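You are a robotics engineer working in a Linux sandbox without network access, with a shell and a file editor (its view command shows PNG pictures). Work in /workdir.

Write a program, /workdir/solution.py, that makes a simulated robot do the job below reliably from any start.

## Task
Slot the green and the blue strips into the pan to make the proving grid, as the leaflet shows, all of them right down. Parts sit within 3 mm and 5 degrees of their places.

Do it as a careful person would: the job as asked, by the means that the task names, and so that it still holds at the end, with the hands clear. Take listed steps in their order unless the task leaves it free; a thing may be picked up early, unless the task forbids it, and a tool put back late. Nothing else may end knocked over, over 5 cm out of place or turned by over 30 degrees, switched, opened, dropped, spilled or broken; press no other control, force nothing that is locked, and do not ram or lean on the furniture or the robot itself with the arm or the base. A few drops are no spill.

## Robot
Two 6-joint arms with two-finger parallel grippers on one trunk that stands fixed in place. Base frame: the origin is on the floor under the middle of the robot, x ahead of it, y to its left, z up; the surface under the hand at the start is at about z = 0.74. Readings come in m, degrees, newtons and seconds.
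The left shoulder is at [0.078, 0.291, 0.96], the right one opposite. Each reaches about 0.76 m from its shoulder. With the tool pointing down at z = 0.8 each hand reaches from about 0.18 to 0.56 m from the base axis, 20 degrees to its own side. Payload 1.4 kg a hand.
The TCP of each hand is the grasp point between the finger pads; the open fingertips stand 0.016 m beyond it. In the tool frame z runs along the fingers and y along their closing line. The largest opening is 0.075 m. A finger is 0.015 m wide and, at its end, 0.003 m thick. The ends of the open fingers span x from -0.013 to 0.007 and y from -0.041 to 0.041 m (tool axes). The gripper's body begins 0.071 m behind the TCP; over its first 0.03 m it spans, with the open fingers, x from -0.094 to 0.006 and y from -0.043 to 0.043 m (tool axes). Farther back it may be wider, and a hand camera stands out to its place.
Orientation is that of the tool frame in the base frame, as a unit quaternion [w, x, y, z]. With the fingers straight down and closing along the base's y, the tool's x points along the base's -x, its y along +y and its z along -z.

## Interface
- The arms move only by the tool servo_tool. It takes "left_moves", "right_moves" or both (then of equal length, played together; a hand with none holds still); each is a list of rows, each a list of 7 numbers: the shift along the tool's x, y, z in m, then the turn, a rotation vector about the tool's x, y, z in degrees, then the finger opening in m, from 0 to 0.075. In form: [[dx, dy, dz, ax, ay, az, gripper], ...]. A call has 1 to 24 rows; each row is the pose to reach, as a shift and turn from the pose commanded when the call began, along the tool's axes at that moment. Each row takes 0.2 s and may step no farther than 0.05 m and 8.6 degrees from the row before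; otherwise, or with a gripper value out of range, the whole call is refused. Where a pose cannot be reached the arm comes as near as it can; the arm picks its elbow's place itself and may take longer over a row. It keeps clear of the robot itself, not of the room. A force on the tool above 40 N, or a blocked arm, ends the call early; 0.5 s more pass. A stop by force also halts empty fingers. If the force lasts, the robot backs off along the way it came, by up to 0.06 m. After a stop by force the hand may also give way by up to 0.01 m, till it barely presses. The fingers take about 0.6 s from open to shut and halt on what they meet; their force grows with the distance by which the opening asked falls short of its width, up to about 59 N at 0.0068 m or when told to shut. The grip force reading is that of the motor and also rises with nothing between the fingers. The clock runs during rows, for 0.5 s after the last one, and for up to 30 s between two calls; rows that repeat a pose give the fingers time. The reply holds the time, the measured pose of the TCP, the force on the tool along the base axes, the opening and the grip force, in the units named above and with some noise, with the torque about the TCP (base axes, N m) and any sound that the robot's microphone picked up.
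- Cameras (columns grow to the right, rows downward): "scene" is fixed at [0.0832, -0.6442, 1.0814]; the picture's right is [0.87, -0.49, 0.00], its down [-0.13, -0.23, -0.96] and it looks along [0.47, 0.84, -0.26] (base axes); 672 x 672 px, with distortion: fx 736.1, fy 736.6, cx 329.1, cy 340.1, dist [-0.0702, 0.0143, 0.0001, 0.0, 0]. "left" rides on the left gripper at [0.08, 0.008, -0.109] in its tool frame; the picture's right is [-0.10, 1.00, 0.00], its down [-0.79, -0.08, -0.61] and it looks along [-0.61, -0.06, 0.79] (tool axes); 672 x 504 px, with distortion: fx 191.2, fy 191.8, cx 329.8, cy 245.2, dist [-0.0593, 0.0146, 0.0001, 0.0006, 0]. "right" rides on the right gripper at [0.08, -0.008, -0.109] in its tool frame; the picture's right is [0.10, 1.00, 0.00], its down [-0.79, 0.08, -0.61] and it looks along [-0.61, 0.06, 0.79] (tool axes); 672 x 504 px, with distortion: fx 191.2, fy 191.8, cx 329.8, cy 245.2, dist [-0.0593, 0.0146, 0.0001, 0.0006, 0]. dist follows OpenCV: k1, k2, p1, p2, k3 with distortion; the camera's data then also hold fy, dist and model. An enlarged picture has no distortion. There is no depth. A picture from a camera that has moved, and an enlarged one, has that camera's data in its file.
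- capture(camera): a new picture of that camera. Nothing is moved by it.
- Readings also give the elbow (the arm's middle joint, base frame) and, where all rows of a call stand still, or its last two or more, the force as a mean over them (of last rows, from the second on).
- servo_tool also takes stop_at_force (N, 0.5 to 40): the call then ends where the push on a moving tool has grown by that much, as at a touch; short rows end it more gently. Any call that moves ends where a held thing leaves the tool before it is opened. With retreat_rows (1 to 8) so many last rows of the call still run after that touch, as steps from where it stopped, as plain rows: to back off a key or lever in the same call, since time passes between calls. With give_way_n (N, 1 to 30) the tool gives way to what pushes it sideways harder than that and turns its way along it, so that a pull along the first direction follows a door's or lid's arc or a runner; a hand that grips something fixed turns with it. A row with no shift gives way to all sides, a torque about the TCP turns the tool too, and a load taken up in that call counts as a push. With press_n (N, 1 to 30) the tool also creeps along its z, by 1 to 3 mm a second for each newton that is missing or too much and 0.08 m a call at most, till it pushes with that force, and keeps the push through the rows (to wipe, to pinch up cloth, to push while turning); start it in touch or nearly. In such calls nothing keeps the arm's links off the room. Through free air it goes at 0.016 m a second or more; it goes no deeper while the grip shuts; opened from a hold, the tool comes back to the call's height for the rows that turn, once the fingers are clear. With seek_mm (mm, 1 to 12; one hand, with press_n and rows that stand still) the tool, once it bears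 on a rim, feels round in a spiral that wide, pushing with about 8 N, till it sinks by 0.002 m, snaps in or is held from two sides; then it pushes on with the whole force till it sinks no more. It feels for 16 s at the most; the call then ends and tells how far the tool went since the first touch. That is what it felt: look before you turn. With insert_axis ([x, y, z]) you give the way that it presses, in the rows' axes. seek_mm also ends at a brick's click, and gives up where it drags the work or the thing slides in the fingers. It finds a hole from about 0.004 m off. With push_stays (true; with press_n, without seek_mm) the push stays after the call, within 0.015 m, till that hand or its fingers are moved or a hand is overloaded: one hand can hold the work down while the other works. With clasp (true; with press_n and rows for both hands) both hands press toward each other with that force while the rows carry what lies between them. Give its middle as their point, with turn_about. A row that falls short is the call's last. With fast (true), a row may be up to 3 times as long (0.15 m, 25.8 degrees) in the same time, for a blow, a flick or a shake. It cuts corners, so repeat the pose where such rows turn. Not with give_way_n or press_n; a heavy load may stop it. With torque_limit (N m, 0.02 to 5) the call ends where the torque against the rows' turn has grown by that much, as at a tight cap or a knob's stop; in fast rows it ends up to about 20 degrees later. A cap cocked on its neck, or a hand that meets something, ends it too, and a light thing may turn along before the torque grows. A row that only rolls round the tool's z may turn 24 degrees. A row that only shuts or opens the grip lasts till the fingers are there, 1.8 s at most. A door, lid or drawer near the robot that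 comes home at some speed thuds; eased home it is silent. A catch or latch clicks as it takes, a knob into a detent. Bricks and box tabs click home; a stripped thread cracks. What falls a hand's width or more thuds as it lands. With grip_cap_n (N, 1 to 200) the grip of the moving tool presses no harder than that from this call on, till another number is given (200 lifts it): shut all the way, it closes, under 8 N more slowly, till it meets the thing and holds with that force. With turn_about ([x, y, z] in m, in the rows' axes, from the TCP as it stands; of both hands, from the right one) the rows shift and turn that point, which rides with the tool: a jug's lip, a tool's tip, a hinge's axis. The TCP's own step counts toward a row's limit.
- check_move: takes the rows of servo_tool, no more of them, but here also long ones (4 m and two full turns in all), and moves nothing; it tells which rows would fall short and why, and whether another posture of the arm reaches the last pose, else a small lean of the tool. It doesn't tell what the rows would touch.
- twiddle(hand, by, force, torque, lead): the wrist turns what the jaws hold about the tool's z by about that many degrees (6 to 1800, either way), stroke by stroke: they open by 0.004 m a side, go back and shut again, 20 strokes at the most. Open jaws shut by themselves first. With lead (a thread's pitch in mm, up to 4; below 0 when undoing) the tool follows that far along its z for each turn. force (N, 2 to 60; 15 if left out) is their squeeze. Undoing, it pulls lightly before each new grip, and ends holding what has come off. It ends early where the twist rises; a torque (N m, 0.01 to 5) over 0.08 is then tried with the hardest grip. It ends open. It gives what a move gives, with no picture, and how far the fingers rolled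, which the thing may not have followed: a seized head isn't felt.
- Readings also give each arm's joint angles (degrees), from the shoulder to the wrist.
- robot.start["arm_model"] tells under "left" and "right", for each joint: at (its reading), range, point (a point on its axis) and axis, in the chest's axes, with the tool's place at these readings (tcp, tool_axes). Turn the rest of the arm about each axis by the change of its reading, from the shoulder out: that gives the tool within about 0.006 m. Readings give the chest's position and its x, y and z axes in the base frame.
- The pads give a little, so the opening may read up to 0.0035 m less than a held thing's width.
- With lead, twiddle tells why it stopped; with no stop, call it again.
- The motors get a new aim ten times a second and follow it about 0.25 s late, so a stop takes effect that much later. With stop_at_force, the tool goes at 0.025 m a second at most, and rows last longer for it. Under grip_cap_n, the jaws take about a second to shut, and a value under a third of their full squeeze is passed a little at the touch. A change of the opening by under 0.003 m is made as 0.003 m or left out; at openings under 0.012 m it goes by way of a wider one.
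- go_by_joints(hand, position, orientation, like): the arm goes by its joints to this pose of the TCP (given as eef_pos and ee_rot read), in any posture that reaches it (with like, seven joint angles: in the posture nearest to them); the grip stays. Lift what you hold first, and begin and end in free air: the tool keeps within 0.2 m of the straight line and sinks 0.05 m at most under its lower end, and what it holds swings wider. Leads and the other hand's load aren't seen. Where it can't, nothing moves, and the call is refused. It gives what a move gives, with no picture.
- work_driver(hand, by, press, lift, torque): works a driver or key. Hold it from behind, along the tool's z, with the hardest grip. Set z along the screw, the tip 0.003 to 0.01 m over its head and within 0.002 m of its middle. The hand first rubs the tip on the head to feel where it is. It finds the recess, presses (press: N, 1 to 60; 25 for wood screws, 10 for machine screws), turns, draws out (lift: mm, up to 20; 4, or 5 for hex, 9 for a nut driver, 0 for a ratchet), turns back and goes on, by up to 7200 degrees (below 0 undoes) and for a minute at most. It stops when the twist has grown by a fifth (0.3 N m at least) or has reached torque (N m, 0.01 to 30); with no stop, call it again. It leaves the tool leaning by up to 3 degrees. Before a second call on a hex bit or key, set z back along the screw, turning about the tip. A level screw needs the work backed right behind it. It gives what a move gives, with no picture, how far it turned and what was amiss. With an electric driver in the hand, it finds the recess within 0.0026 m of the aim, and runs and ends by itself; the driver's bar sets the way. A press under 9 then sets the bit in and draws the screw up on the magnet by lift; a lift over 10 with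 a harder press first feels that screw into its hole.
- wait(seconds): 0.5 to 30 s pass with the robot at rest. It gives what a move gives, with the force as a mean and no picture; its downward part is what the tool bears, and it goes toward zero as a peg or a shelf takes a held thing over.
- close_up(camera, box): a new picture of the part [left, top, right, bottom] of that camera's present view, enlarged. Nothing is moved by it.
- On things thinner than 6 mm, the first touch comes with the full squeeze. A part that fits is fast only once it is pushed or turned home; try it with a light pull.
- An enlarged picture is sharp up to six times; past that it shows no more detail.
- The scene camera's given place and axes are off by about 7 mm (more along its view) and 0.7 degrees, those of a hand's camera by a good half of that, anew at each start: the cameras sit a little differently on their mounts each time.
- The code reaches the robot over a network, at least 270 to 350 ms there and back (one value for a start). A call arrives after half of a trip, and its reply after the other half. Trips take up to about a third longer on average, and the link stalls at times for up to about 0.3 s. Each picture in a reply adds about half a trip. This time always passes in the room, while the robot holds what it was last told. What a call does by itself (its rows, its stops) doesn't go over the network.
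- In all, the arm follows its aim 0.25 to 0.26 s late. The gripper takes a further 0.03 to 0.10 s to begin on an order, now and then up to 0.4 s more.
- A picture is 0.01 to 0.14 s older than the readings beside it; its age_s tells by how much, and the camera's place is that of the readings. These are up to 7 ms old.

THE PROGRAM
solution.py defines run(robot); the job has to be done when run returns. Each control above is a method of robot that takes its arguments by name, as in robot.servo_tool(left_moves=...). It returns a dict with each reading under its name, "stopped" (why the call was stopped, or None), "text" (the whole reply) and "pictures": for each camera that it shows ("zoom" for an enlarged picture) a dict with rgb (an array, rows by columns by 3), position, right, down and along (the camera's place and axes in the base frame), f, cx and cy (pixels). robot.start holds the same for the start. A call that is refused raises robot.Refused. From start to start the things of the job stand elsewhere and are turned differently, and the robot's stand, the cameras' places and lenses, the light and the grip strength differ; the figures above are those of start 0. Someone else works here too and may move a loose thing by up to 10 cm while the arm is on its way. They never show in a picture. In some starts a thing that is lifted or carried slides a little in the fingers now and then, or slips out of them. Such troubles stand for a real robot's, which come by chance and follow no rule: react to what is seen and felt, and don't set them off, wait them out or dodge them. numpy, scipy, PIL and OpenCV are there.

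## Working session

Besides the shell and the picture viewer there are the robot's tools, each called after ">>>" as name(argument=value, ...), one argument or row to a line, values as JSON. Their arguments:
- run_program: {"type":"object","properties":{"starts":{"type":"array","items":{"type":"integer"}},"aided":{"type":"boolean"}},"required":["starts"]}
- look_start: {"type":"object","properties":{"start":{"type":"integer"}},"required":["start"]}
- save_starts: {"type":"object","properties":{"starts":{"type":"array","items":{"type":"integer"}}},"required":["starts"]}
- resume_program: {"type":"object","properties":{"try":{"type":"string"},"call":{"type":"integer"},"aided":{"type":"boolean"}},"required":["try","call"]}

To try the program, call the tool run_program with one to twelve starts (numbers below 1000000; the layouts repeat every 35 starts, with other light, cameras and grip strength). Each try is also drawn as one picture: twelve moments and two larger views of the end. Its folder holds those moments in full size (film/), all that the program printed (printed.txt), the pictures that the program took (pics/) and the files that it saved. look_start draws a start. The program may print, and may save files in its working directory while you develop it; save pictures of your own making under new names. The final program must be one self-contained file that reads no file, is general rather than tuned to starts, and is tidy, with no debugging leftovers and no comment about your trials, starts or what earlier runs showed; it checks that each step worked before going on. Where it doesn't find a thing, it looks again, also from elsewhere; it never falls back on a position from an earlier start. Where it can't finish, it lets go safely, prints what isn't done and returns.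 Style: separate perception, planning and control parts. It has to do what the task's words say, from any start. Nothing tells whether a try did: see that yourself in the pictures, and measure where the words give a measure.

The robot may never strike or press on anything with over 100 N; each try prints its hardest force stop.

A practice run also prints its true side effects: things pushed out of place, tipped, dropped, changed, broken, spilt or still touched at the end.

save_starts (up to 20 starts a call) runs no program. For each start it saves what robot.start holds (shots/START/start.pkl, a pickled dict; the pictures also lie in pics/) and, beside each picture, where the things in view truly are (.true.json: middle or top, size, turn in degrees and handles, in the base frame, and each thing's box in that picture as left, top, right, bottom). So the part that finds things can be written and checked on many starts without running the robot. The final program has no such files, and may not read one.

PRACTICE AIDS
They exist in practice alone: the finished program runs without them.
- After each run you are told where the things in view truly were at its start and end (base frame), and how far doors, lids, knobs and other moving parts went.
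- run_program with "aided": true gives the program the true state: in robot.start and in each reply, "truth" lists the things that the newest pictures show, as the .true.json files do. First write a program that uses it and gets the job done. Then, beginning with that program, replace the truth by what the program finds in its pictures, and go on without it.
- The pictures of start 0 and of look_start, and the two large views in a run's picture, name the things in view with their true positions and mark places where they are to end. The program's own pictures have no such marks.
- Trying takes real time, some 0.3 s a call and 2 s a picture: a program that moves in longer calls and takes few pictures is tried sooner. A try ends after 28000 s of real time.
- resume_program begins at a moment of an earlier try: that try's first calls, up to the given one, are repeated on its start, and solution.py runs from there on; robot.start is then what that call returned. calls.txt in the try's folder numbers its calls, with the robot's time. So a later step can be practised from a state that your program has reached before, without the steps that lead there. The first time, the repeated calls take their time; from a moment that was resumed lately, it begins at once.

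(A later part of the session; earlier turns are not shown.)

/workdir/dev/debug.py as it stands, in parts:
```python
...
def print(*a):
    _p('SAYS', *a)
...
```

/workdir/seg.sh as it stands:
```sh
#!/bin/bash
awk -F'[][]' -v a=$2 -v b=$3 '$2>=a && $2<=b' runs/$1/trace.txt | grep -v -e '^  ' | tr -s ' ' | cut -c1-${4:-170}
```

>>> run_program(
  starts=[11,13,17,18,19,20,21,22,23,24,25,26],
)

```text
start 11: the program ran to its end; ended at 526 s after 237 calls; force stops 1, the hardest at 40 N; side effects: none; picture: runs/017_start11/film.png
truly, at the start (base frame, m): slotted pan middle [0.48, 0.064, 0.754], turned -88.0 degrees; long green strip middle [0.49, 0.21, 0.764], turned 0.0 degrees; long green strip middle [0.49, 0.246, 0.764], turned 0.0 degrees; long green strip middle [0.49, 0.282, 0.764], turned 0.0 degrees; short blue strip middle [0.49, -0.11, 0.764], turned 0.0 degrees; short blue strip middle [0.49, -0.146, 0.764], turned 0.0 degrees; short blue strip middle [0.49, -0.182, 0.764], turned 0.0 degrees; short blue strip middle [0.49, -0.218, 0.764], turned 0.0 degrees; small crock middle [0.535, -0.42, 0.812], turned 180.0 degrees; red knob middle [0.51, 0.425, 0.755], turned -90.0 degrees
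truly, at the end (base frame, m): slotted pan middle [0.377, 0.063, 0.754], turned -88.0 degrees; long green strip middle [0.419, 0.064, 0.767], turned -88.0 degrees; long green strip middle [0.377, 0.062, 0.767], turned -88.0 degrees; long green strip middle [0.335, 0.061, 0.767], turned -88.0 degrees; short blue strip middle [0.38, 0.0, 0.767], turned 2.0 degrees; short blue strip middle [0.357, -0.29, 0.76], turned 2.0 degrees; short blue strip middle [0.49, -0.182, 0.764], turned 0.0 degrees; short blue strip middle [0.49, -0.218, 0.764], turned 0.0 degrees; small crock middle [0.535, -0.42, 0.812], turned 180.0 degrees; red knob middle [0.51, 0.425, 0.755], turned -90.0 degrees; brass screw cap middle [0.455, 0.495, 0.747], turned -90.0 degrees; plunger middle [0.565, 0.495, 0.794], turned -90.0 degrees; press stand middle [0.515, 0.62, 0.781], turned -90.0 degrees
[223] SAYS the right hand was stopped: stopped in row 1 (right hand): the force on the too; [234] SAYS a strip is no longer where it was; RuntimeError: lost strip

start 13: the program ran to its end; ended at 706 s after 310 calls; force stops 0; side effects: none; picture: runs/017_start13/film.png
truly, at the start (base frame, m): slotted pan middle [0.463, 0.046, 0.754], turned -75.0 degrees; long green strip middle [0.49, 0.21, 0.764], turned 0.0 degrees; long green strip middle [0.49, 0.246, 0.764], turned 0.0 degrees; long green strip middle [0.49, 0.282, 0.764], turned 0.0 degrees; short blue strip middle [0.49, -0.11, 0.764], turned 0.0 degrees; short blue strip middle [0.49, -0.146, 0.764], turned 0.0 degrees; short blue strip middle [0.49, -0.182, 0.764], turned 0.0 degrees; short blue strip middle [0.49, -0.218, 0.764], turned 0.0 degrees; small crock middle [0.535, -0.42, 0.812], turned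 180.0 degrees; brass screw cap middle [0.455, 0.495, 0.747], turned -90.0 degrees; red knob middle [0.51, 0.425, 0.755], turned -90.0 degrees; press stand middle [0.515, 0.62, 0.781], turned -90.0 degrees; plunger middle [0.565, 0.495, 0.794], turned -90.0 degrees; brass noodle die middle [0.455, 0.745, 0.745], turned -90.0 degrees
truly, at the end (base frame, m): slotted pan middle [0.463, 0.046, 0.754], turned -75.0 degrees; long green strip middle [0.504, 0.056, 0.767], turned -75.0 degrees; long green strip middle [0.463, 0.045, 0.767], turned -75.0 degrees; long green strip middle [0.423, 0.034, 0.767], turned -75.0 degrees; short blue strip middle [0.48, -0.015, 0.767], turned 16.0 degrees; short blue strip middle [0.469, 0.025, 0.767], turned 16.0 degrees; short blue strip middle [0.458, 0.066, 0.767], turned 16.0 degrees; short blue strip middle [0.447, 0.106, 0.767], turned 16.0 degrees; small crock middle [0.535, -0.42, 0.812], turned 180.0 degrees; red knob middle [0.51, 0.425, 0.755], turned -90.0 degrees; brass screw cap middle [0.455, 0.495, 0.747], turned -90.0 degrees; plunger middle [0.565, 0.495, 0.794], turned -90.0 degrees; press stand middle [0.515, 0.62, 0.781], turned -90.0 degrees

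start 17: the program ran to its end; ended at 658 s after 296 calls; force stops 0; side effects: none; picture: runs/017_start17/film.png
truly, at the start (base frame, m): slotted pan middle [0.394, 0.052, 0.754], turned 178.0 degrees; long green strip middle [0.49, 0.21, 0.764], turned 0.0 degrees; long green strip middle [0.49, 0.246, 0.764], turned 0.0 degrees; long green strip middle [0.49, 0.282, 0.764], turned 0.0 degrees; short blue strip middle [0.49, -0.11, 0.764], turned 0.0 degrees; short blue strip middle [0.49, -0.146, 0.764], turned 0.0 degrees; short blue strip middle [0.49, -0.182, 0.764], turned 0.0 degrees; short blue strip middle [0.49, -0.218, 0.764], turned 0.0 degrees; brass screw cap middle [0.455, 0.495, 0.747], turned -90.0 degrees; small crock middle [0.535, -0.42, 0.812], turned 180.0 degrees; red knob middle [0.51, 0.425, 0.755], turned -90.0 degrees; press stand middle [0.515, 0.62, 0.781], turned -90.0 degrees; plunger middle [0.565, 0.495, 0.794], turned -90.0 degrees; brass noodle die middle [0.455, 0.745, 0.745], turned -90.0 degrees
truly, at the end (base frame, m): slotted pan middle [0.394, 0.052, 0.754], turned 178.0 degrees; long green strip middle [0.396, 0.094, 0.767], turned -2.0 degrees; long green strip middle [0.394, 0.052, 0.767], turned -2.0 degrees; long green strip middle [0.393, 0.01, 0.767], turned -2.0 degrees; short blue strip middle [0.457, 0.05, 0.767], turned 88.0 degrees; short blue strip middle [0.415, 0.051, 0.767], turned 88.0 degrees; short blue strip middle [0.373, 0.053, 0.767], turned 88.0 degrees; short blue strip middle [0.331, 0.054, 0.767], turned 88.0 degrees; small crock middle [0.535, -0.42, 0.812], turned 180.0 degrees; red knob middle [0.51, 0.425, 0.755], turned -90.0 degrees; brass screw cap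 middle [0.455, 0.495, 0.747], turned -90.0 degrees; plunger middle [0.565, 0.495, 0.794], turned -90.0 degrees; press stand middle [0.515, 0.62, 0.781], turned -90.0 degrees

start 18: the program ran to its end; ended at 715 s after 327 calls; force stops 0; side effects: none; picture: runs/017_start18/film.png
truly, at the start (base frame, m): slotted pan middle [0.553, 0.092, 0.754], turned -178.0 degrees; long green strip middle [0.54, 0.26, 0.764], turned 0.0 degrees; long green strip middle [0.54, 0.296, 0.764], turned 0.0 degrees; long green strip middle [0.54, 0.332, 0.764], turned 0.0 degrees; short blue strip middle [0.54, -0.06, 0.764], turned 0.0 degrees; short blue strip middle [0.54, -0.096, 0.764], turned 0.0 degrees; short blue strip middle [0.54, -0.132, 0.764], turned 0.0 degrees; short blue strip middle [0.54, -0.168, 0.764], turned 0.0 degrees; brass screw cap middle [0.505, 0.545, 0.747], turned -90.0 degrees; small crock middle [0.585, -0.37, 0.812], turned 180.0 degrees; red knob middle [0.56, 0.475, 0.755], turned -90.0 degrees; press stand middle [0.565, 0.67, 0.781], turned -90.0 degrees; plunger middle [0.615, 0.545, 0.794], turned -90.0 degrees
truly, at the end (base frame, m): slotted pan middle [0.402, 0.072, 0.754], turned -177.0 degrees; long green strip middle [0.401, 0.114, 0.767], turned 3.0 degrees; long green strip middle [0.403, 0.072, 0.767], turned 3.0 degrees; long green strip middle [0.405, 0.03, 0.767], turned 3.0 degrees; short blue strip middle [0.465, 0.075, 0.767], turned 93.0 degrees; short blue strip middle [0.423, 0.073, 0.767], turned 93.0 degrees; short blue strip middle [0.381, 0.071, 0.767], turned 93.0 degrees; short blue strip middle [0.34, 0.069, 0.767], turned 93.0 degrees; small crock middle [0.585, -0.37,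 0.812], turned 180.0 degrees; red knob middle [0.56, 0.475, 0.755], turned -90.0 degrees; brass screw cap middle [0.505, 0.545, 0.747], turned -90.0 degrees; plunger middle [0.615, 0.545, 0.794], turned -90.0 degrees

start 19: the program ran to its end; ended at 841 s after 369 calls; force stops 0; side effects: none; picture: runs/017_start19/film.png
truly, at the start (base frame, m): slotted pan middle [0.512, 0.042, 0.754], turned -93.0 degrees; long green strip middle [0.49, 0.21, 0.764], turned 0.0 degrees; long green strip middle [0.49, 0.246, 0.764], turned 0.0 degrees; long green strip middle [0.49, 0.282, 0.764], turned 0.0 degrees; short blue strip middle [0.49, -0.11, 0.764], turned 0.0 degrees; short blue strip middle [0.49, -0.146, 0.764], turned 0.0 degrees; short blue strip middle [0.49, -0.182, 0.764], turned 0.0 degrees; short blue strip middle [0.49, -0.218, 0.764], turned 0.0 degrees; brass screw cap middle [0.455, 0.495, 0.747], turned -90.0 degrees; small crock middle [0.535, -0.42, 0.812], turned 180.0 degrees; red knob middle [0.51, 0.425, 0.755], turned -90.0 degrees; press stand middle [0.515, 0.62, 0.781], turned -90.0 degrees; plunger middle [0.565, 0.495, 0.794], turned -90.0 degrees; brass noodle die middle [0.455, 0.745, 0.745], turned -90.0 degrees
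truly, at the end (base frame, m): slotted pan middle [0.393, 0.048, 0.754], turned -92.0 degrees; long green strip middle [0.435, 0.046, 0.767], turned -92.0 degrees; long green strip middle [0.393, 0.048, 0.767], turned -92.0 degrees; long green strip middle [0.351, 0.049, 0.767], turned -92.0 degrees; short blue strip middle [0.39, -0.015, 0.767], turned -2.0 degrees; short blue strip middle [0.392, 0.027, 0.767], turned -2.0 degrees; short blue strip middle [0.394, 0.069, 0.767], turned -2.0 degrees; short blue strip middle [0.395, 0.111, 0.767], turned -2.0 degrees; small crock middle [0.535, -0.42, 0.812], turned 180.0 degrees; red knob middle [0.51, 0.425, 0.755], turned -90.0 degrees; brass screw cap middle [0.455, 0.495, 0.747], turned -90.0 degrees; plunger middle [0.565, 0.495, 0.794], turned -90.0 degrees; press stand middle [0.515, 0.62, 0.781], turned -90.0 degrees

start 20: the program ran to its end; ended at 701 s after 327 calls; force stops 0; side effects: none; picture: runs/017_start20/film.png
truly, at the start (base frame, m): slotted pan middle [0.466, 0.047, 0.754], turned -105.0 degrees; long green strip middle [0.49, 0.21, 0.764], turned 0.0 degrees; long green strip middle [0.49, 0.246, 0.764], turned 0.0 degrees; long green strip middle [0.49, 0.282, 0.764], turned 0.0 degrees; short blue strip middle [0.49, -0.11, 0.764], turned 0.0 degrees; short blue strip middle [0.49, -0.146, 0.764], turned 0.0 degrees; short blue strip middle [0.49, -0.182, 0.764], turned 0.0 degrees; short blue strip middle [0.49, -0.218, 0.764], turned 0.0 degrees; brass screw cap middle [0.455, 0.495, 0.747], turned -90.0 degrees; small crock middle [0.535, -0.42, 0.812], turned -180.0 degrees; red knob middle [0.51, 0.425, 0.755], turned -90.0 degrees; press stand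 middle [0.515, 0.62, 0.781], turned -90.0 degrees; plunger middle [0.565, 0.495, 0.794], turned -90.0 degrees; brass noodle die middle [0.455, 0.745, 0.745], turned -90.0 degrees
truly, at the end (base frame, m): slotted pan middle [0.35, 0.068, 0.754], turned -106.0 degrees; long green strip middle [0.391, 0.057, 0.767], turned -106.0 degrees; long green strip middle [0.35, 0.068, 0.767], turned -106.0 degrees; long green strip middle [0.31, 0.079, 0.767], turned -106.0 degrees; short blue strip middle [0.333, 0.008, 0.767], turned -16.0 degrees; short blue strip middle [0.345, 0.048, 0.767], turned -16.0 degrees; short blue strip middle [0.356, 0.088, 0.767], turned -16.0 degrees; short blue strip middle [0.367, 0.129, 0.767], turned -16.0 degrees; small crock middle [0.535, -0.42, 0.812], turned -180.0 degrees; red knob middle [0.51, 0.425, 0.755], turned -90.0 degrees; brass screw cap middle [0.455, 0.495, 0.747], turned -90.0 degrees; plunger middle [0.565, 0.495, 0.794], turned -90.0 degrees; press stand middle [0.515, 0.62, 0.781], turned -90.0 degrees

start 21: the program ran to its end; ended at 746 s after 340 calls; force stops 0; side effects: none; picture: runs/017_start21/film.png
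truly, at the start (base frame, m): slotted pan middle [0.534, 0.069, 0.754], turned -90.0 degrees; long green strip middle [0.49, 0.21, 0.764], turned 0.0 degrees; long green strip middle [0.49, 0.246, 0.764], turned 0.0 degrees; long green strip middle [0.49, 0.282, 0.764], turned 0.0 degrees; short blue strip middle [0.49, -0.11, 0.764], turned 0.0 degrees; short blue strip middle [0.49, -0.146, 0.764], turned 0.0 degrees; short blue strip middle [0.49, -0.182, 0.764], turned 0.0 degrees; short blue strip middle [0.49, -0.218, 0.764], turned 0.0 degrees; small crock middle [0.535, -0.42, 0.812], turned -180.0 degrees; brass screw cap middle [0.455, 0.495, 0.747], turned -90.0 degrees; red knob middle [0.51, 0.425, 0.755], turned -90.0 degrees; press stand middle [0.515, 0.62, 0.781], turned -90.0 degrees; plunger middle [0.565, 0.495, 0.794], turned -90.0 degrees; brass noodle die middle [0.455, 0.745, 0.745], turned -90.0 degrees
truly, at the end (base frame, m): slotted pan middle [0.381, 0.054, 0.754], turned -90.0 degrees; long green strip middle [0.423, 0.053, 0.767], turned -90.0 degrees; long green strip middle [0.381, 0.053, 0.767], turned -90.0 degrees; long green strip middle [0.339, 0.053, 0.767], turned -90.0 degrees; short blue strip middle [0.381, -0.009, 0.767], turned 0.0 degrees; short blue strip middle [0.381, 0.033, 0.767], turned 0.0 degrees; short blue strip middle [0.381, 0.075, 0.767], turned 0.0 degrees; short blue strip middle [0.381, 0.117, 0.767], turned 0.0 degrees; small crock middle [0.535, -0.42, 0.812], turned -180.0 degrees; red knob middle [0.51, 0.425, 0.755], turned -90.0 degrees; brass screw cap middle [0.455, 0.495, 0.747], turned -90.0 degrees; plunger middle [0.565, 0.495, 0.794], turned -90.0 degrees; press stand middle [0.515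, 0.62, 0.781], turned -90.0 degrees

start 22: the program ran to its end; ended at 723 s after 330 calls; force stops 0; side effects: none; picture: runs/017_start22/film.png
truly, at the start (base frame, m): slotted pan middle [0.55, 0.012, 0.754], turned -174.0 degrees; long green strip middle [0.54, 0.21, 0.764], turned 0.0 degrees; long green strip middle [0.54, 0.246, 0.764], turned 0.0 degrees; long green strip middle [0.54, 0.282, 0.764], turned 0.0 degrees; short blue strip middle [0.54, -0.11, 0.764], turned 0.0 degrees; short blue strip middle [0.54, -0.146, 0.764], turned 0.0 degrees; short blue strip middle [0.54, -0.182, 0.764], turned 0.0 degrees; short blue strip middle [0.54, -0.218, 0.764], turned 0.0 degrees; brass screw cap middle [0.505, 0.495, 0.747], turned -90.0 degrees; red knob middle [0.56, 0.425, 0.755], turned -90.0 degrees; small crock middle [0.585, -0.42, 0.812], turned 180.0 degrees; press stand middle [0.565, 0.62, 0.781], turned -90.0 degrees; plunger middle [0.615, 0.495, 0.794], turned -90.0 degrees; brass noodle die middle [0.505, 0.745, 0.745], turned -90.0 degrees
truly, at the end (base frame, m): slotted pan middle [0.346, 0.001, 0.754], turned -174.0 degrees; long green strip middle [0.342, 0.042, 0.767], turned 6.0 degrees; long green strip middle [0.346, 0.0, 0.767], turned 6.0 degrees; long green strip middle [0.35, -0.041, 0.767], turned 6.0 degrees; short blue strip middle [0.408, 0.007, 0.767], turned 96.0 degrees; short blue strip middle [0.367, 0.003, 0.767], turned 96.0 degrees; short blue strip middle [0.325, -0.002, 0.767], turned 96.0 degrees; short blue strip middle [0.284, -0.006, 0.767], turned 96.0 degrees; small crock middle [0.585, -0.42, 0.812], turned 180.0 degrees; brass screw cap middle [0.505, 0.495,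 0.747], turned -90.0 degrees; red knob middle [0.56, 0.425, 0.755], turned -90.0 degrees; plunger middle [0.615, 0.495, 0.794], turned -90.0 degrees

start 23: the program ran to its end; ended at 554 s after 252 calls; force stops 0; side effects: none; picture: runs/017_start23/film.png
truly, at the start (base frame, m): slotted pan middle [0.439, 0.051, 0.754], turned 175.0 degrees; long green strip middle [0.49, 0.21, 0.764], turned 0.0 degrees; long green strip middle [0.49, 0.246, 0.764], turned 0.0 degrees; long green strip middle [0.49, 0.282, 0.764], turned 0.0 degrees; short blue strip middle [0.49, -0.11, 0.764], turned 0.0 degrees; short blue strip middle [0.49, -0.146, 0.764], turned 0.0 degrees; short blue strip middle [0.49, -0.182, 0.764], turned 0.0 degrees; short blue strip middle [0.49, -0.218, 0.764], turned 0.0 degrees; small crock middle [0.535, -0.42, 0.812], turned 180.0 degrees
truly, at the end (base frame, m): slotted pan middle [0.439, 0.051, 0.754], turned 175.0 degrees; long green strip middle [0.443, 0.093, 0.767], turned -5.0 degrees; long green strip middle [0.439, 0.051, 0.767], turned -5.0 degrees; long green strip middle [0.435, 0.009, 0.767], turned -5.0 degrees; short blue strip middle [0.502, 0.046, 0.767], turned 85.0 degrees; short blue strip middle [0.46, 0.049, 0.767], turned 85.0 degrees; short blue strip middle [0.418, 0.053, 0.767], turned 85.0 degrees; short blue strip middle [0.489, -0.202, 0.76], turned 0.0 degrees; small crock middle [0.535, -0.42, 0.812], turned 180.0 degrees; red knob middle [0.51, 0.425, 0.755], turned -90.0 degrees; brass screw cap middle [0.455, 0.495, 0.747], turned -90.0 degrees; plunger middle [0.565, 0.495, 0.794], turned -90.0 degrees; press stand middle [0.515, 0.62, 0.781], turned -90.0 degrees
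[250] SAYS the right hand was stopped: stopped in row 3 (right hand): the held thing left ; RuntimeError: lost strip

start 24: the program ran to its end; ended at 681 s after 322 calls; force stops 0; side effects: none; picture: runs/017_start24/film.png
truly, at the start (base frame, m): slotted pan middle [0.503, 0.035, 0.754], turned 93.0 degrees; long green strip middle [0.49, 0.21, 0.764], turned 0.0 degrees; long green strip middle [0.49, 0.246, 0.764], turned 0.0 degrees; long green strip middle [0.49, 0.282, 0.764], turned 0.0 degrees; short blue strip middle [0.49, -0.11, 0.764], turned 0.0 degrees; short blue strip middle [0.49, -0.146, 0.764], turned 0.0 degrees; short blue strip middle [0.49, -0.182, 0.764], turned 0.0 degrees; short blue strip middle [0.49, -0.218, 0.764], turned 0.0 degrees; small crock middle [0.535, -0.42, 0.812], turned 180.0 degrees; red knob middle [0.51, 0.425, 0.755], turned -90.0 degrees
truly, at the end (base frame, m): slotted pan middle [0.385, 0.031, 0.754], turned 93.0 degrees; long green strip middle [0.427, 0.033, 0.767], turned -87.0 degrees; long green strip middle [0.385, 0.03, 0.767], turned -87.0 degrees; long green strip middle [0.343, 0.028, 0.767], turned -87.0 degrees; short blue strip middle [0.388, -0.032, 0.767], turned 3.0 degrees; short blue strip middle [0.386, 0.01, 0.767], turned 3.0 degrees; short blue strip middle [0.383, 0.052, 0.767], turned 3.0 degrees; short blue strip middle [0.381, 0.094, 0.767], turned 4.0 degrees; small crock middle [0.535, -0.42, 0.812], turned 180.0 degrees; red knob middle [0.51, 0.425, 0.755], turned -90.0 degrees; brass screw cap middle [0.455, 0.495, 0.747], turned -90.0 degrees; plunger middle [0.565, 0.495, 0.794], turned -90.0 degrees; press stand middle [0.515, 0.62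, 0.781], turned -90.0 degrees

start 25: the program ran to its end; ended at 698 s after 321 calls; force stops 0; side effects: none; picture: runs/017_start25/film.png
truly, at the start (base frame, m): slotted pan middle [0.519, 0.033, 0.754], turned -88.0 degrees; long green strip middle [0.49, 0.21, 0.764], turned 0.0 degrees; long green strip middle [0.49, 0.246, 0.764], turned 0.0 degrees; long green strip middle [0.49, 0.282, 0.764], turned 0.0 degrees; short blue strip middle [0.49, -0.11, 0.764], turned 0.0 degrees; short blue strip middle [0.49, -0.146, 0.764], turned 0.0 degrees; short blue strip middle [0.49, -0.182, 0.764], turned 0.0 degrees; short blue strip middle [0.49, -0.218, 0.764], turned 0.0 degrees; brass screw cap middle [0.455, 0.495, 0.747], turned -90.0 degrees; red knob middle [0.51, 0.425, 0.755], turned -90.0 degrees; small crock middle [0.535, -0.42, 0.812], turned 180.0 degrees; press stand middle [0.515, 0.62, 0.781], turned -90.0 degrees; plunger middle [0.565, 0.495, 0.794], turned -90.0 degrees; brass noodle die middle [0.455, 0.745, 0.745], turned -90.0 degrees
truly, at the end (base frame, m): slotted pan middle [0.385, 0.03, 0.754], turned -88.0 degrees; long green strip middle [0.427, 0.031, 0.767], turned -88.0 degrees; long green strip middle [0.385, 0.03, 0.767], turned -88.0 degrees; long green strip middle [0.343, 0.028, 0.767], turned -88.0 degrees; short blue strip middle [0.387, -0.033, 0.767], turned 2.0 degrees; short blue strip middle [0.386, 0.009, 0.767], turned 2.0 degrees; short blue strip middle [0.384, 0.051, 0.767], turned 2.0 degrees; short blue strip middle [0.382, 0.093, 0.767], turned 2.0 degrees; small crock middle [0.535, -0.42, 0.812], turned 180.0 degrees; red knob middle [0.51, 0.425, 0.755], turned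 -90.0 degrees; brass screw cap middle [0.455, 0.495, 0.747], turned -90.0 degrees; plunger middle [0.565, 0.495, 0.794], turned -90.0 degrees; press stand middle [0.515, 0.62, 0.781], turned -90.0 degrees

start 26: the program ran to its end; ended at 724 s after 318 calls; force stops 0; side effects: none; picture: runs/017_start26/film.png
truly, at the start (base frame, m): slotted pan middle [0.45, 0.068, 0.754], turned -86.0 degrees; long green strip middle [0.49, 0.21, 0.764], turned 0.0 degrees; long green strip middle [0.49, 0.246, 0.764], turned 0.0 degrees; long green strip middle [0.49, 0.282, 0.764], turned 0.0 degrees; short blue strip middle [0.49, -0.11, 0.764], turned 0.0 degrees; short blue strip middle [0.49, -0.146, 0.764], turned 0.0 degrees; short blue strip middle [0.49, -0.182, 0.764], turned 0.0 degrees; short blue strip middle [0.49, -0.218, 0.764], turned 0.0 degrees; small crock middle [0.535, -0.42, 0.812], turned 180.0 degrees; red knob middle [0.51, 0.425, 0.755], turned -90.0 degrees; brass screw cap middle [0.455, 0.495, 0.747], turned -90.0 degrees
truly, at the end (base frame, m): slotted pan middle [0.392, 0.062, 0.754], turned -86.0 degrees; long green strip middle [0.434, 0.064, 0.767], turned -86.0 degrees; long green strip middle [0.392, 0.062, 0.767], turned -86.0 degrees; long green strip middle [0.351, 0.059, 0.767], turned -86.0 degrees; short blue strip middle [0.396, -0.001, 0.767], turned 4.0 degrees; short blue strip middle [0.394, 0.041, 0.767], turned 4.0 degrees; short blue strip middle [0.391, 0.083, 0.767], turned 4.0 degrees; short blue strip middle [0.388, 0.125, 0.767], turned 4.0 degrees; small crock middle [0.535, -0.42, 0.812], turned 180.0 degrees; red knob middle [0.51, 0.425, 0.755], turned -90.0 degrees;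 brass screw cap middle [0.455, 0.495, 0.747], turned -90.0 degrees; plunger middle [0.565, 0.495, 0.794], turned -90.0 degrees; press stand middle [0.515, 0.62, 0.781], turned -90.0 degrees
```

```bash
cd /workdir && ./seg.sh 017_start11 208 240 330; ./seg.sh 017_start23 240 260 400; ls runs/017_start11 runs/017_start11/film; sed -n '218,226p' runs/017_start11/calls.txt | cut -c1-300
```

```text
[208] fit View panx4 sup 0.75 sc 0.46 n 1162 moved [ 0.3 -1. -0.7 0.1 0.2 0. ] f=286 0.6s
[208] fit residue right [ 2.7 -4.3 -0.5 0.3 0.4 -0.1]
[208] fit Strip bluex1 sup 0.78 sc 0.38 n 222 moved [-0. 0.1 0.1 0.1 -0. 0. ] f=438 0.1s
[208] WATCH blue 3 x 0.5 y [-0.4 -0.9] z [12.5 9.2] tool [-22.4 0.2 34.6] ypr [179.9 10.4 179.6] F [-0.7, 0.7, -0.7]
[211] fit View panx4 sup 0.83 sc 0.55 n 1337 moved [ 0.3 -0. 0.1 0. -0. -0. ] f=455 0.2s
[211] fit residue left [-1.2 -2.9 -1.4 0.4 -0.2 0.2]
[212] fit View panx4 sup 0.74 sc 0.43 n 1122 moved [-0.3 1.1 0.5 -0.3 -0.1 0.1] f=274 0.6s
[212] fit residue right [ 0.9 -4.7 -1.2 0.3 0.1 0.1]
[212] fit Strip bluex1 sup 0.67 sc 0.32 n 206 moved [ 0.1 -0. 0.2 -0.1 -0.1 0. ] f=455 0.2s
[212] WATCH blue 3 x 0.4 y [-0.4 -0.7] z [-0.2 -0.1] tool [-22.4 0.2 34.5] ypr [179.9 10.3 179.5] F [-0.5, -0.6, 2.5]
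[216] fit View panx5 sup 0.84 sc 0.56 n 1586 moved [ 0.2 -0.2 0.1 -0. -0. -0. ] f=451 0.3s
[216] fit residue left [-1.2 -2.8 -1.2 0.5 -0.2 0.2]
[217] fit View panx5 sup 0.72 sc 0.46 n 1581 moved [ 0.1 -1.4 -0.1 -0.1 0.1 -0.1] f=377 1.1s
[217] fit residue right [ 1.9 -4.4 -0.5 0.3 0. -0.1]
[217] fit Strip bluex1 sup 0.78 sc 0.42 n 316 moved [ 0.2 0.3 0. -0.3 -0. 0.2] f=451 0.1s
[217] WATCH blue 3 x 0.6 y [-0.5 -0. ] z [-0.2 -0.1] tool None F [1.7, 1.4, 0.1]
[217] SEATED blue 3
[221] fit View bluex3 sup 0.66 sc 0.40 n 598 moved [-0.6 0.9 -0.8 0.2 -0.3 -0.3] f=421 0.6s
[221] fit Strip bluex1 sup 0.74 sc 0.33 n 143 moved [ 0.1 0.2 -0.1 0.2 -0.1 -0. ] f=421 0.0s
[221] fit residue right [ 0.1 -1.3 -0.8 0.4 0.2 -0. ]
[223] STOPPED stopped in row 1 (right hand): the force on the tool passed its limit at 40 N (the readings are from after the stop); the commanded pose is now the measured one
[223] SAYS the right hand was stopped: stopped in row 1 (right hand): the force on the tool passed its limit at 40 N (the readings are from after the stop); the commanded pose is now the measured one
[226] POST [410. 295.5 880. ] ypr [ 155. 25. -180.]
[231] SOUND heard thud
[234] fit View bluex3 sup 0.50 sc 0.28 n 572 moved [-0.8 0.8 -1.6 0.1 -0.2 -0.1] f=417 0.8s
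[234] fit Strip bluex1 sup 0.00 sc 0.00 n 143 moved [0. 0. 0. 0. 0. 0.] f=417 0.0s
[234] SAYS a strip is no longer where it was
[237] CRASH Traceback (most recent call last):
[237] END robot time 525.8 cpu 37
[240] fit View panx7 sup 0.83 sc 0.58 n 1552 moved [ 0.1 0.1 0. 0. -0. 0. ] f=528 0.3s
[240] fit residue left [-1.7 1. 0.1 0.3 -0.1 -0. ]
[241] fit View panx7 sup 0.79 sc 0.57 n 1708 moved [ 0.7 1.2 1.2 -0. 0.3 0.1] f=312 0.4s
[241] fit residue right [ 2.6 0.8 0.9 -0.1 0.1 -0. ]
[241] fit Strip bluex1 sup 0.83 sc 0.48 n 296 moved [ 0.1 -0. -0.1 -0.3 0. -0.1] f=528 0.0s
[241] WATCH blue 1 x -0.2 y [-0. 0.2] z [-0.1 0.2] tool None F [0.2, 1.1, -0.2]
[241] SEATED blue 1
[245] fit View bluex1 sup 0.66 sc 0.28 n 143 moved [-1. 1.1 0.2 0.1 -0.1 -0. ] f=426 0.2s
[245] fit Strip bluex1 sup 0.66 sc 0.28 n 143 moved [ 0.2 0. -0.4 -0. -0.2 -0. ] f=426 0.0s
[245] fit residue right [-0.9 -1.1 -0.4 0.1 0.1 0. ]
[249] PICKED blue [ 486.5 -223.1 743.2] ypr [-0.7 -0.3 -0.7] opening 0.0032 54.2
[250] STOPPED stopped in row 3 (right hand): the held thing left the tool; the commanded pose is now the measured one
[250] SAYS the right hand was stopped: stopped in row 3 (right hand): the held thing left the tool; the commanded pose is now the measured one
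[252] CRASH Traceback (most recent call last):
[252] END robot time 553.4 cpu 27
runs/017_start11:
calls.txt
film
film.png
fits.pkl
log.pkl
pics
printed.txt
solution.py
trace.txt

runs/017_start11/film:
00_0s.png
01_27s.png
02_55s.png
03_79s.png
04_106s.png
05_134s.png
06_173s.png
07_224s.png
08_286s.png
09_353s.png
10_440s.png
11_526s.png
218 480.4 s servo_tool
219 481.7 s servo_tool
220 486.6 s servo_tool
221 486.9 s close_up
222 491.6 s servo_tool
223 492.7 s servo_tool
224 494.6 s servo_tool
225 496.9 s servo_tool
226 499.3 s servo_tool
```

View /workdir/runs/017_start11/film.png

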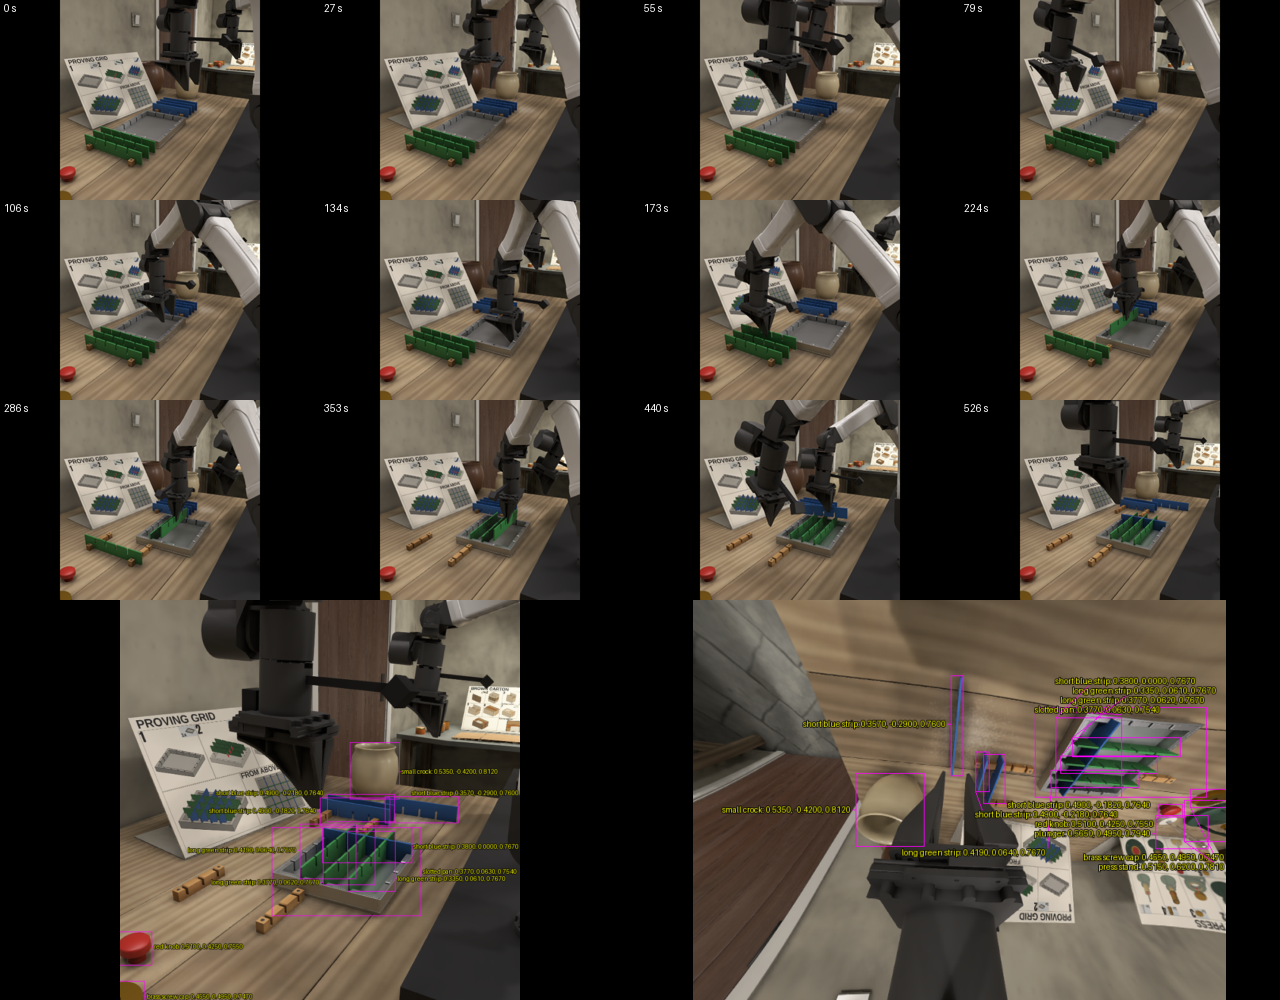

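View /workdir/runs/017_start23/film.png

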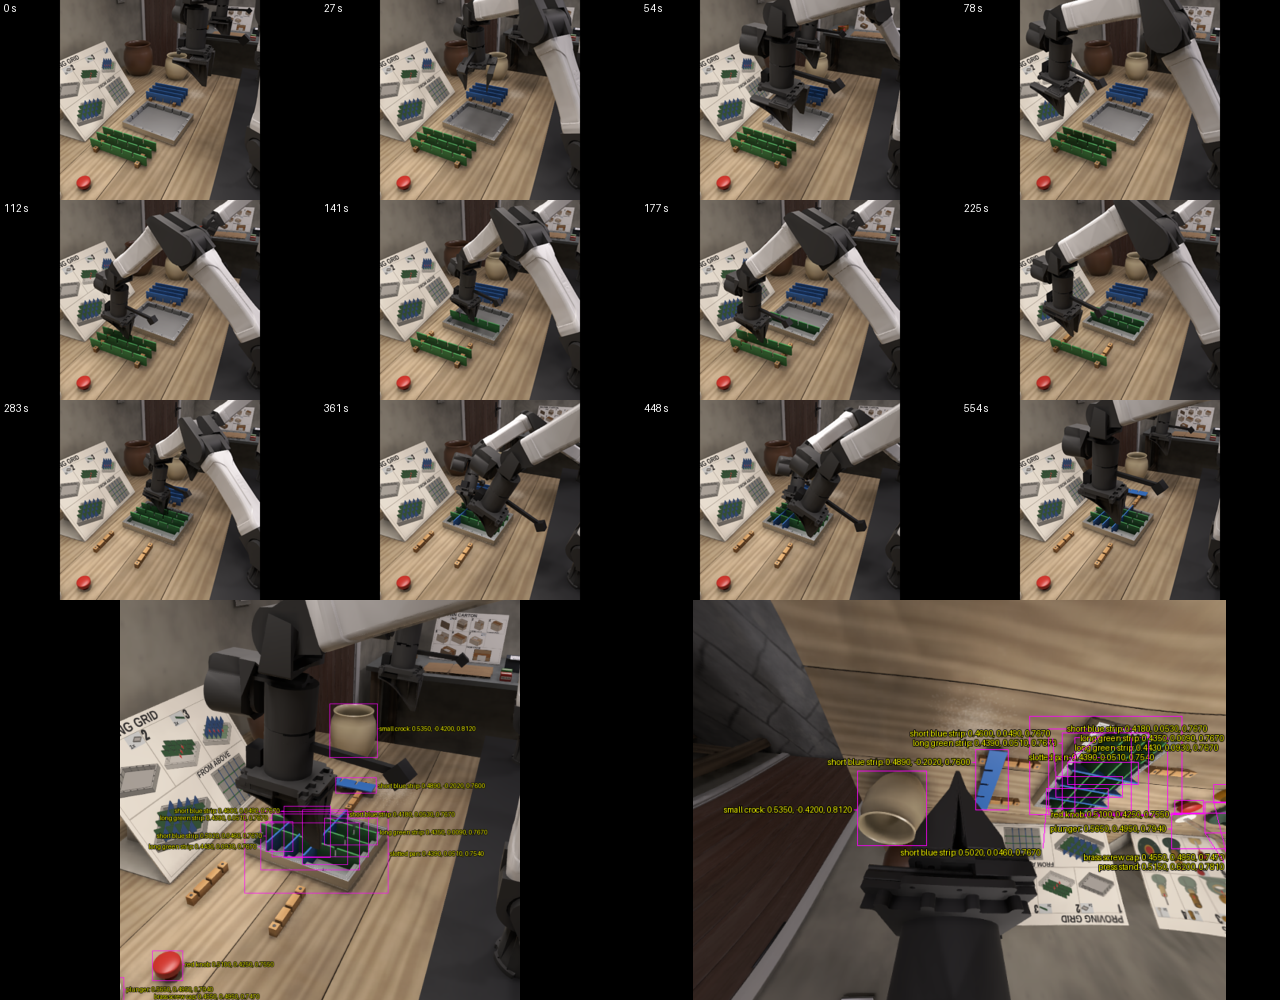

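```bash
cd /workdir && cat > dev/calls.py <<'E'
import pickle,sys,numpy as np
L=pickle.load(open(f'/workdir/runs/{sys.argv[1]}/log.pkl','rb'))
for i in range(int(sys.argv[2]),min(len(L),int(sys.argv[3])+1)):
    n,kw,r=L[i]
    if n!='servo_tool': print(i,n,kw); continue
    k=[k for k in kw if k.endswith('_moves')][0]; h=k.split('_')[0]
    print(i,h,len(kw[k]),np.round(np.array(kw[k][-1])*[1e3,1e3,1e3,1,1,1,1e3],1).tolist(),'t',r['time_s'],'pos',r[h+'_eef_pos'],'F',r[h+'_wrist_force'],'M',r[h+'_moment'],'op',r[h+'_opening'],r[h+'_finger_force'],r['stopped'] or '', r.get('heard',''))
    if len(sys.argv)>4 and r['stopped']: print(r['text'])
E
python3 dev/calls.py 017_start11 218 225 t; python3 dev/calls.py 017_start23 246 252 t
```

```text
218 right 8 [-109.0, -141.6, 22.3, 1.0, 0.4, 1.6, 20.0] t 480.4 pos [0.4662, -0.139, 0.8533] F [-1.3, 0.2, 0.4] M [-0.01, -0.02, -0.03] op 0.0202 0.1  
219 right 2 [5.2, -0.1, 29.5, 0.0, 0.0, -0.0, 20.0] t 481.7 pos [0.4703, -0.1387, 0.8275] F [0.4, 0.3, 1.2] M [-0.03, -0.02, -0.04] op 0.0202 0.1  
220 right 20 [-0.0, 0.0, 0.0, -0.0, 0.0, -0.0, 20.0] t 486.6 pos [0.4677, -0.1417, 0.8199] F [-0.7, -0.1, 1.0] M [0.01, 0.01, 0.01] op 0.0202 0.1  
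221 close_up {'camera': 'right', 'box': [202, 74, 360, 293]}
222 right 15 [11.6, -3.7, 43.3, -1.3, 0.4, 0.2, 20.0] t 491.6 pos [0.467, -0.1437, 0.7771] F [-0.3, 0.5, 0.2] M [-0.02, -0.02, -0.01] op 0.0202 0.0  
223 right 4 [0.0, -0.0, 0.0, -0.0, 0.0, 0.0, 0.0] t 492.7 pos [0.4676, -0.1446, 0.7798] F [1.6, 0.0, -0.1] M [-0.05, 0.02, -0.01] op 0.0051 0.0 stopped in row 1 (right hand): the force on the tool passed its limit at 40 N (the readings are from after the stop); the commanded pose is now the measured one 
time_s: 492.7
left_eef_pos: [0.3962, 0.2995, 0.876]
left_ee_rot: [0.185, 0.191, 0.963, -0.049]
left_wrist_force: [-0.8, -0.1, -0.5]
left_mean force: [0.06, 0.2, 0.45]
left_moment: [-0.01, -0.04, -0.01]
left_opening: 0.0
left_finger_force: 43.0
left_joint angles: [-2.1, 9.5, 0.0, 118.6, 32.3, 79.7, -22.9]
left_elbow: [0.124, 0.3022, 1.2199]
right_eef_pos: [0.4676, -0.1446, 0.7798]
right_ee_rot: [0.09, 0.02, 0.996, 0.012]
right_wrist_force: [1.6, 0.0, -0.1]
right_mean force: [-1.31, -0.75, 4.86]
right_moment: [-0.05, 0.02, -0.01]
right_opening: 0.0051
right_finger_force: 0.0
right_joint angles: [19.6, 46.3, 0.0, 85.3, 38.2, 92.4, 21.7]
right_elbow: [0.259, -0.229, 1.1421]
right joints allow a turn about the tool's z of: [90.0, -140.0]
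chest position: [0.0002, -0.0, 0.9599]
chest axes: [[1.0, 0.0, 0.0], [0.0, 1.0, 0.0], [0.0, 0.0, 1.0]]
stops so far: 1, the hardest at 40 N
stopped in row 1 (right hand): the force on the tool passed its limit at 40 N (the readings are from after the stop); the commanded pose is now the measured one
224 left 5 [38.7, -29.1, -105.9, -7.0, 19.6, -24.0, 0.0] t 494.6 pos [0.3152, 0.3058, 0.9551] F [-0.8, 0.6, -1.4] M [-0.02, -0.02, -0.01] op 0.0 42.7  
225 right 7 [-14.4, 2.2, -79.4, 0.0, 0.0, 0.0, 0.0] t 496.9 pos [0.4632, -0.1455, 0.8486] F [-0.2, 0.1, -1.1] M [0.04, -0.01, 0.03] op 0.0032 59.1  
246 right 15 [11.7, 2.0, 41.1, 0.7, 0.2, -0.2, 20.0] t 542.1 pos [0.4675, -0.2146, 0.7791] F [-0.6, -0.2, 0.4] M [0.0, -0.01, 0.02] op 0.0201 0.0  
247 right 4 [0.0, 0.0, 0.0, 0.0, -0.0, 0.0, 0.0] t 544.0 pos [0.4675, -0.2153, 0.7794] F [0.4, -0.1, -0.1] M [0.0, 0.01, 0.04] op 0.0032 54.2  
248 right 9 [-7.1, -0.7, -22.1, -0.0, -0.5, 0.0, 0.0] t 546.6 pos [0.4642, -0.2159, 0.793] F [0.9, 0.4, -1.1] M [-0.01, 0.01, 0.0] op 0.0032 54.4  
249 right 4 [-10.6, -1.9, -48.7, 0.0, 0.0, -0.0, 0.0] t 548.2 pos [0.4637, -0.216, 0.8395] F [-0.3, -0.3, -1.2] M [-0.04, -0.02, 0.03] op 0.0032 54.2  
250 right 15 [71.9, 264.2, -35.0, -17.1, -2.6, -83.3, 0.0] t 549.5 pos [0.4556, -0.1772, 0.8473] F [1.7, 1.3, 0.6] M [-0.03, 0.0, 0.02] op 0.0 39.6 stopped in row 3 (right hand): the held thing left the tool; the commanded pose is now the measured one 
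time_s: 549.5
left_eef_pos: [0.3094, 0.2513, 0.8794]
left_ee_rot: [0.216, 0.007, 0.976, 0.008]
left_wrist_force: [-0.8, 0.0, -0.5]
left_moment: [0.01, -0.01, 0.02]
left_opening: 0.0
left_finger_force: 41.4
left_joint angles: [13.3, -12.2, 0.0, 139.8, 28.2, 96.3, 11.1]
left_elbow: [0.025, 0.308, 1.2179]
right_eef_pos: [0.4556, -0.1772, 0.8473]
right_ee_rot: [0.109, -0.137, 0.985, -0.008]
right_wrist_force: [1.7, 1.3, 0.6]
right_moment: [-0.03, 0.0, 0.02]
right_opening: 0.0
right_finger_force: 39.6
right_joint angles: [18.3, 34.6, 0.0, 89.1, 44.2, 93.2, 2.2]
right_elbow: [0.2211, -0.2471, 1.1767]
right joints allow a turn about the tool's z of: [120.0, -120.0]
chest position: [0.0, -0.0, 0.9601]
chest axes: [[1.0, 0.0, 0.0], [0.0, 1.0, 0.0], [0.0, 0.0, 1.0]]
stopped in row 3 (right hand): the held thing left the tool; the commanded pose is now the measured one
251 left 4 [-50.4, 53.9, -64.1, 0.4, 20.2, 0.3, 0.0] t 551.2 pos [0.3267, 0.3026, 0.9583] F [-1.9, -0.3, -0.9] M [-0.02, -0.05, 0.02] op 0.0 41.5  
252 right 7 [121.6, -90.8, -137.4, 1.1, 5.8, 11.8, 0.0] t 553.4 pos [0.3392, -0.2981, 0.9579] F [1.7, 0.8, 0.0] M [-0.01, -0.01, 0.0] op 0.0 39.0  
```

```bash
cd /workdir && cat > dev/slides.py <<'E'
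import re,glob,sys,numpy as np
np.set_printoptions(precision=1,suppress=True)
for pat in sys.argv[1:]:
  for f in sorted(glob.glob(f'/workdir/runs/{pat}*/trace.txt')):
    prev=None;out=[];first=[]
    for l in open(f):
        if 'PICKED' in l: prev=None
        m=re.search(r'^\[(\d+)\] WATCH (\w+) .* tool \[(.*?)\] ypr \[(.*?)\]',l)
        if m:
            p=np.array(m.group(3).split(),float); y=np.array(m.group(4).split(),float)
            v=np.array([p[0]+(23.5 if m.group(2)=='blue' else 0),p[2]-34,(y[1]+2.5)%5-2.5])
            if prev is None: first.append(f'{v[0]:.0f},{v[1]:.0f},{v[2]:.0f}')
            elif np.abs(v-prev)[:2].max()>2.5: out.append(f'{m.group(1)}:{v-prev}')
            prev=v
    print(f.split('/')[-2],' '.join(first),'|',' '.join(out[:4]))
E
python3 dev/slides.py 015 016 017
```

```text
015_start0 -36,-1,-1 -44,-0,-0 -42,-8,-2 -5,0,2 | 107:[-2.8  1.3  0.3] 113:[-2.8  0.7  0.3] 177:[-0.8  5.5  2.6]
015_start2 0,1,-0 -2,-1,-0 1,2,1 -2,0,0 -2,1,0 -2,2,-0 0,-1,-2 | 
015_start3  | 
015_start4 -0,0,-0 0,1,0 -0,1,0 -5,-2,-0 -2,-1,0 -2,-2,1 | 
015_start5 -1,4,-1 -0,0,0 1,1,0 -2,0,0 -3,-0,0 -1,7,-1 -1,-1,1 | 
015_start6 -2,2,-1 2,2,0 1,0,0 -1,1,0 -2,5,0 -2,1,-0 2,-3,0 | 98:[-2.6 14.1  2.5]
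016_start0 2,2,0 2,1,1 1,-1,1 -3,-1,-0 -2,0,0 -1,-0,0 -0,0,0 | 
016_start10 0,0,-0 -0,1,0 1,0,0 0,-0,1 0,-1,1 -0,-1,1 -4,-1,-1 | 
016_start12 -1,0,0 -0,2,1 1,0,0 -3,-3,-0 -3,-3,0 0,-4,-0 -2,-3,0 | 
016_start14 -1,-1,-0 -2,-0,0 1,2,1 -1,1,0 -1,-1,0 -1,-3,-1 -2,-2,-0 | 
016_start16 0,2,0 0,0,0 1,4,1 -1,-0,-0 -2,-1,-0 -1,-0,0 -1,-2,0 | 
016_start3 0,0,0 -0,1,-0 1,0,0 0,-0,0 -1,-2,-0 -0,-4,-1 -4,-2,-1 | 325:[ 1.1 -2.7  1.6] 330:[-1.2  2.8 -1.4] 347:[ 1.  -2.7  1.4] 397:[-1.   2.8 -0.9]
016_start4 -2,-1,-0 -1,-0,0 -1,-1,1 -2,-1,-0 -2,-1,0 1,0,1 -1,0,1 | 
016_start7 -0,0,0 0,0,0 0,0,0 -1,2,0 -1,1,0 -3,-0,0 0,1,0 | 
016_start8 -1,-1,-0 1,0,0 0,-1,0 0,0,0 1,-1,0 0,1,-2 -3,-0,-2 | 309:[ 1.9 -5.8 -3.5] 313:[-0.3  2.6  0.2] 318:[-1.9  3.6 -1. ]
016_start9 -2,-0,-0 -1,-0,0 -0,1,0 -1,-0,0 0,0,1 0,-1,1 -2,-2,-0 | 253:[-0.7  3.8  1.1]
017_start11 -1,-1,-0 0,-0,0 1,1,1 1,0,0 | 
017_start13 -2,-1,0 2,6,-0 3,0,1 0,2,2 -1,4,-2 -2,-1,0 -3,-2,-0 | 
017_start17 1,1,0 1,4,-0 0,4,0 -2,-2,-0 0,0,1 0,-2,1 0,-1,1 | 
017_start18 -0,-0,0 0,-0,0 -0,0,0 0,1,0 -2,-3,-0 -2,-5,-1 -0,-2,1 | 
017_start19 -0,-1,-0 0,1,0 -1,1,0 1,2,1 2,0,1 1,-4,0 -1,-1,0 | 
017_start20 0,0,0 -0,-1,0 2,0,1 -1,-0,1 0,0,1 1,-0,1 -4,-2,-0 | 
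017_start21 -1,1,-0 1,-1,0 1,0,0 0,1,0 -1,-1,0 -1,-2,1 -3,-1,-0 | 
017_start22 -4,0,-0 0,-3,-0 -1,-2,1 -1,1,0 -1,-0,0 -0,-2,0 -0,-0,0 | 
017_start23 0,1,-0 0,-1,0 0,3,-1 -3,-1,-1 -1,-1,-0 -1,-2,0 | 
017_start24 -0,6,-1 -1,-0,-0 -0,3,-0 -1,2,-1 1,4,-2 0,0,1 -0,8,1 | 
017_start25 -1,0,-0 0,0,0 1,0,0 -1,-1,0 -2,-0,0 1,-0,1 0,-1,1 | 
017_start26 -2,0,-0 0,2,0 -0,-0,0 1,1,1 -0,-0,1 -0,-2,0 -4,-2,-1 | 
```

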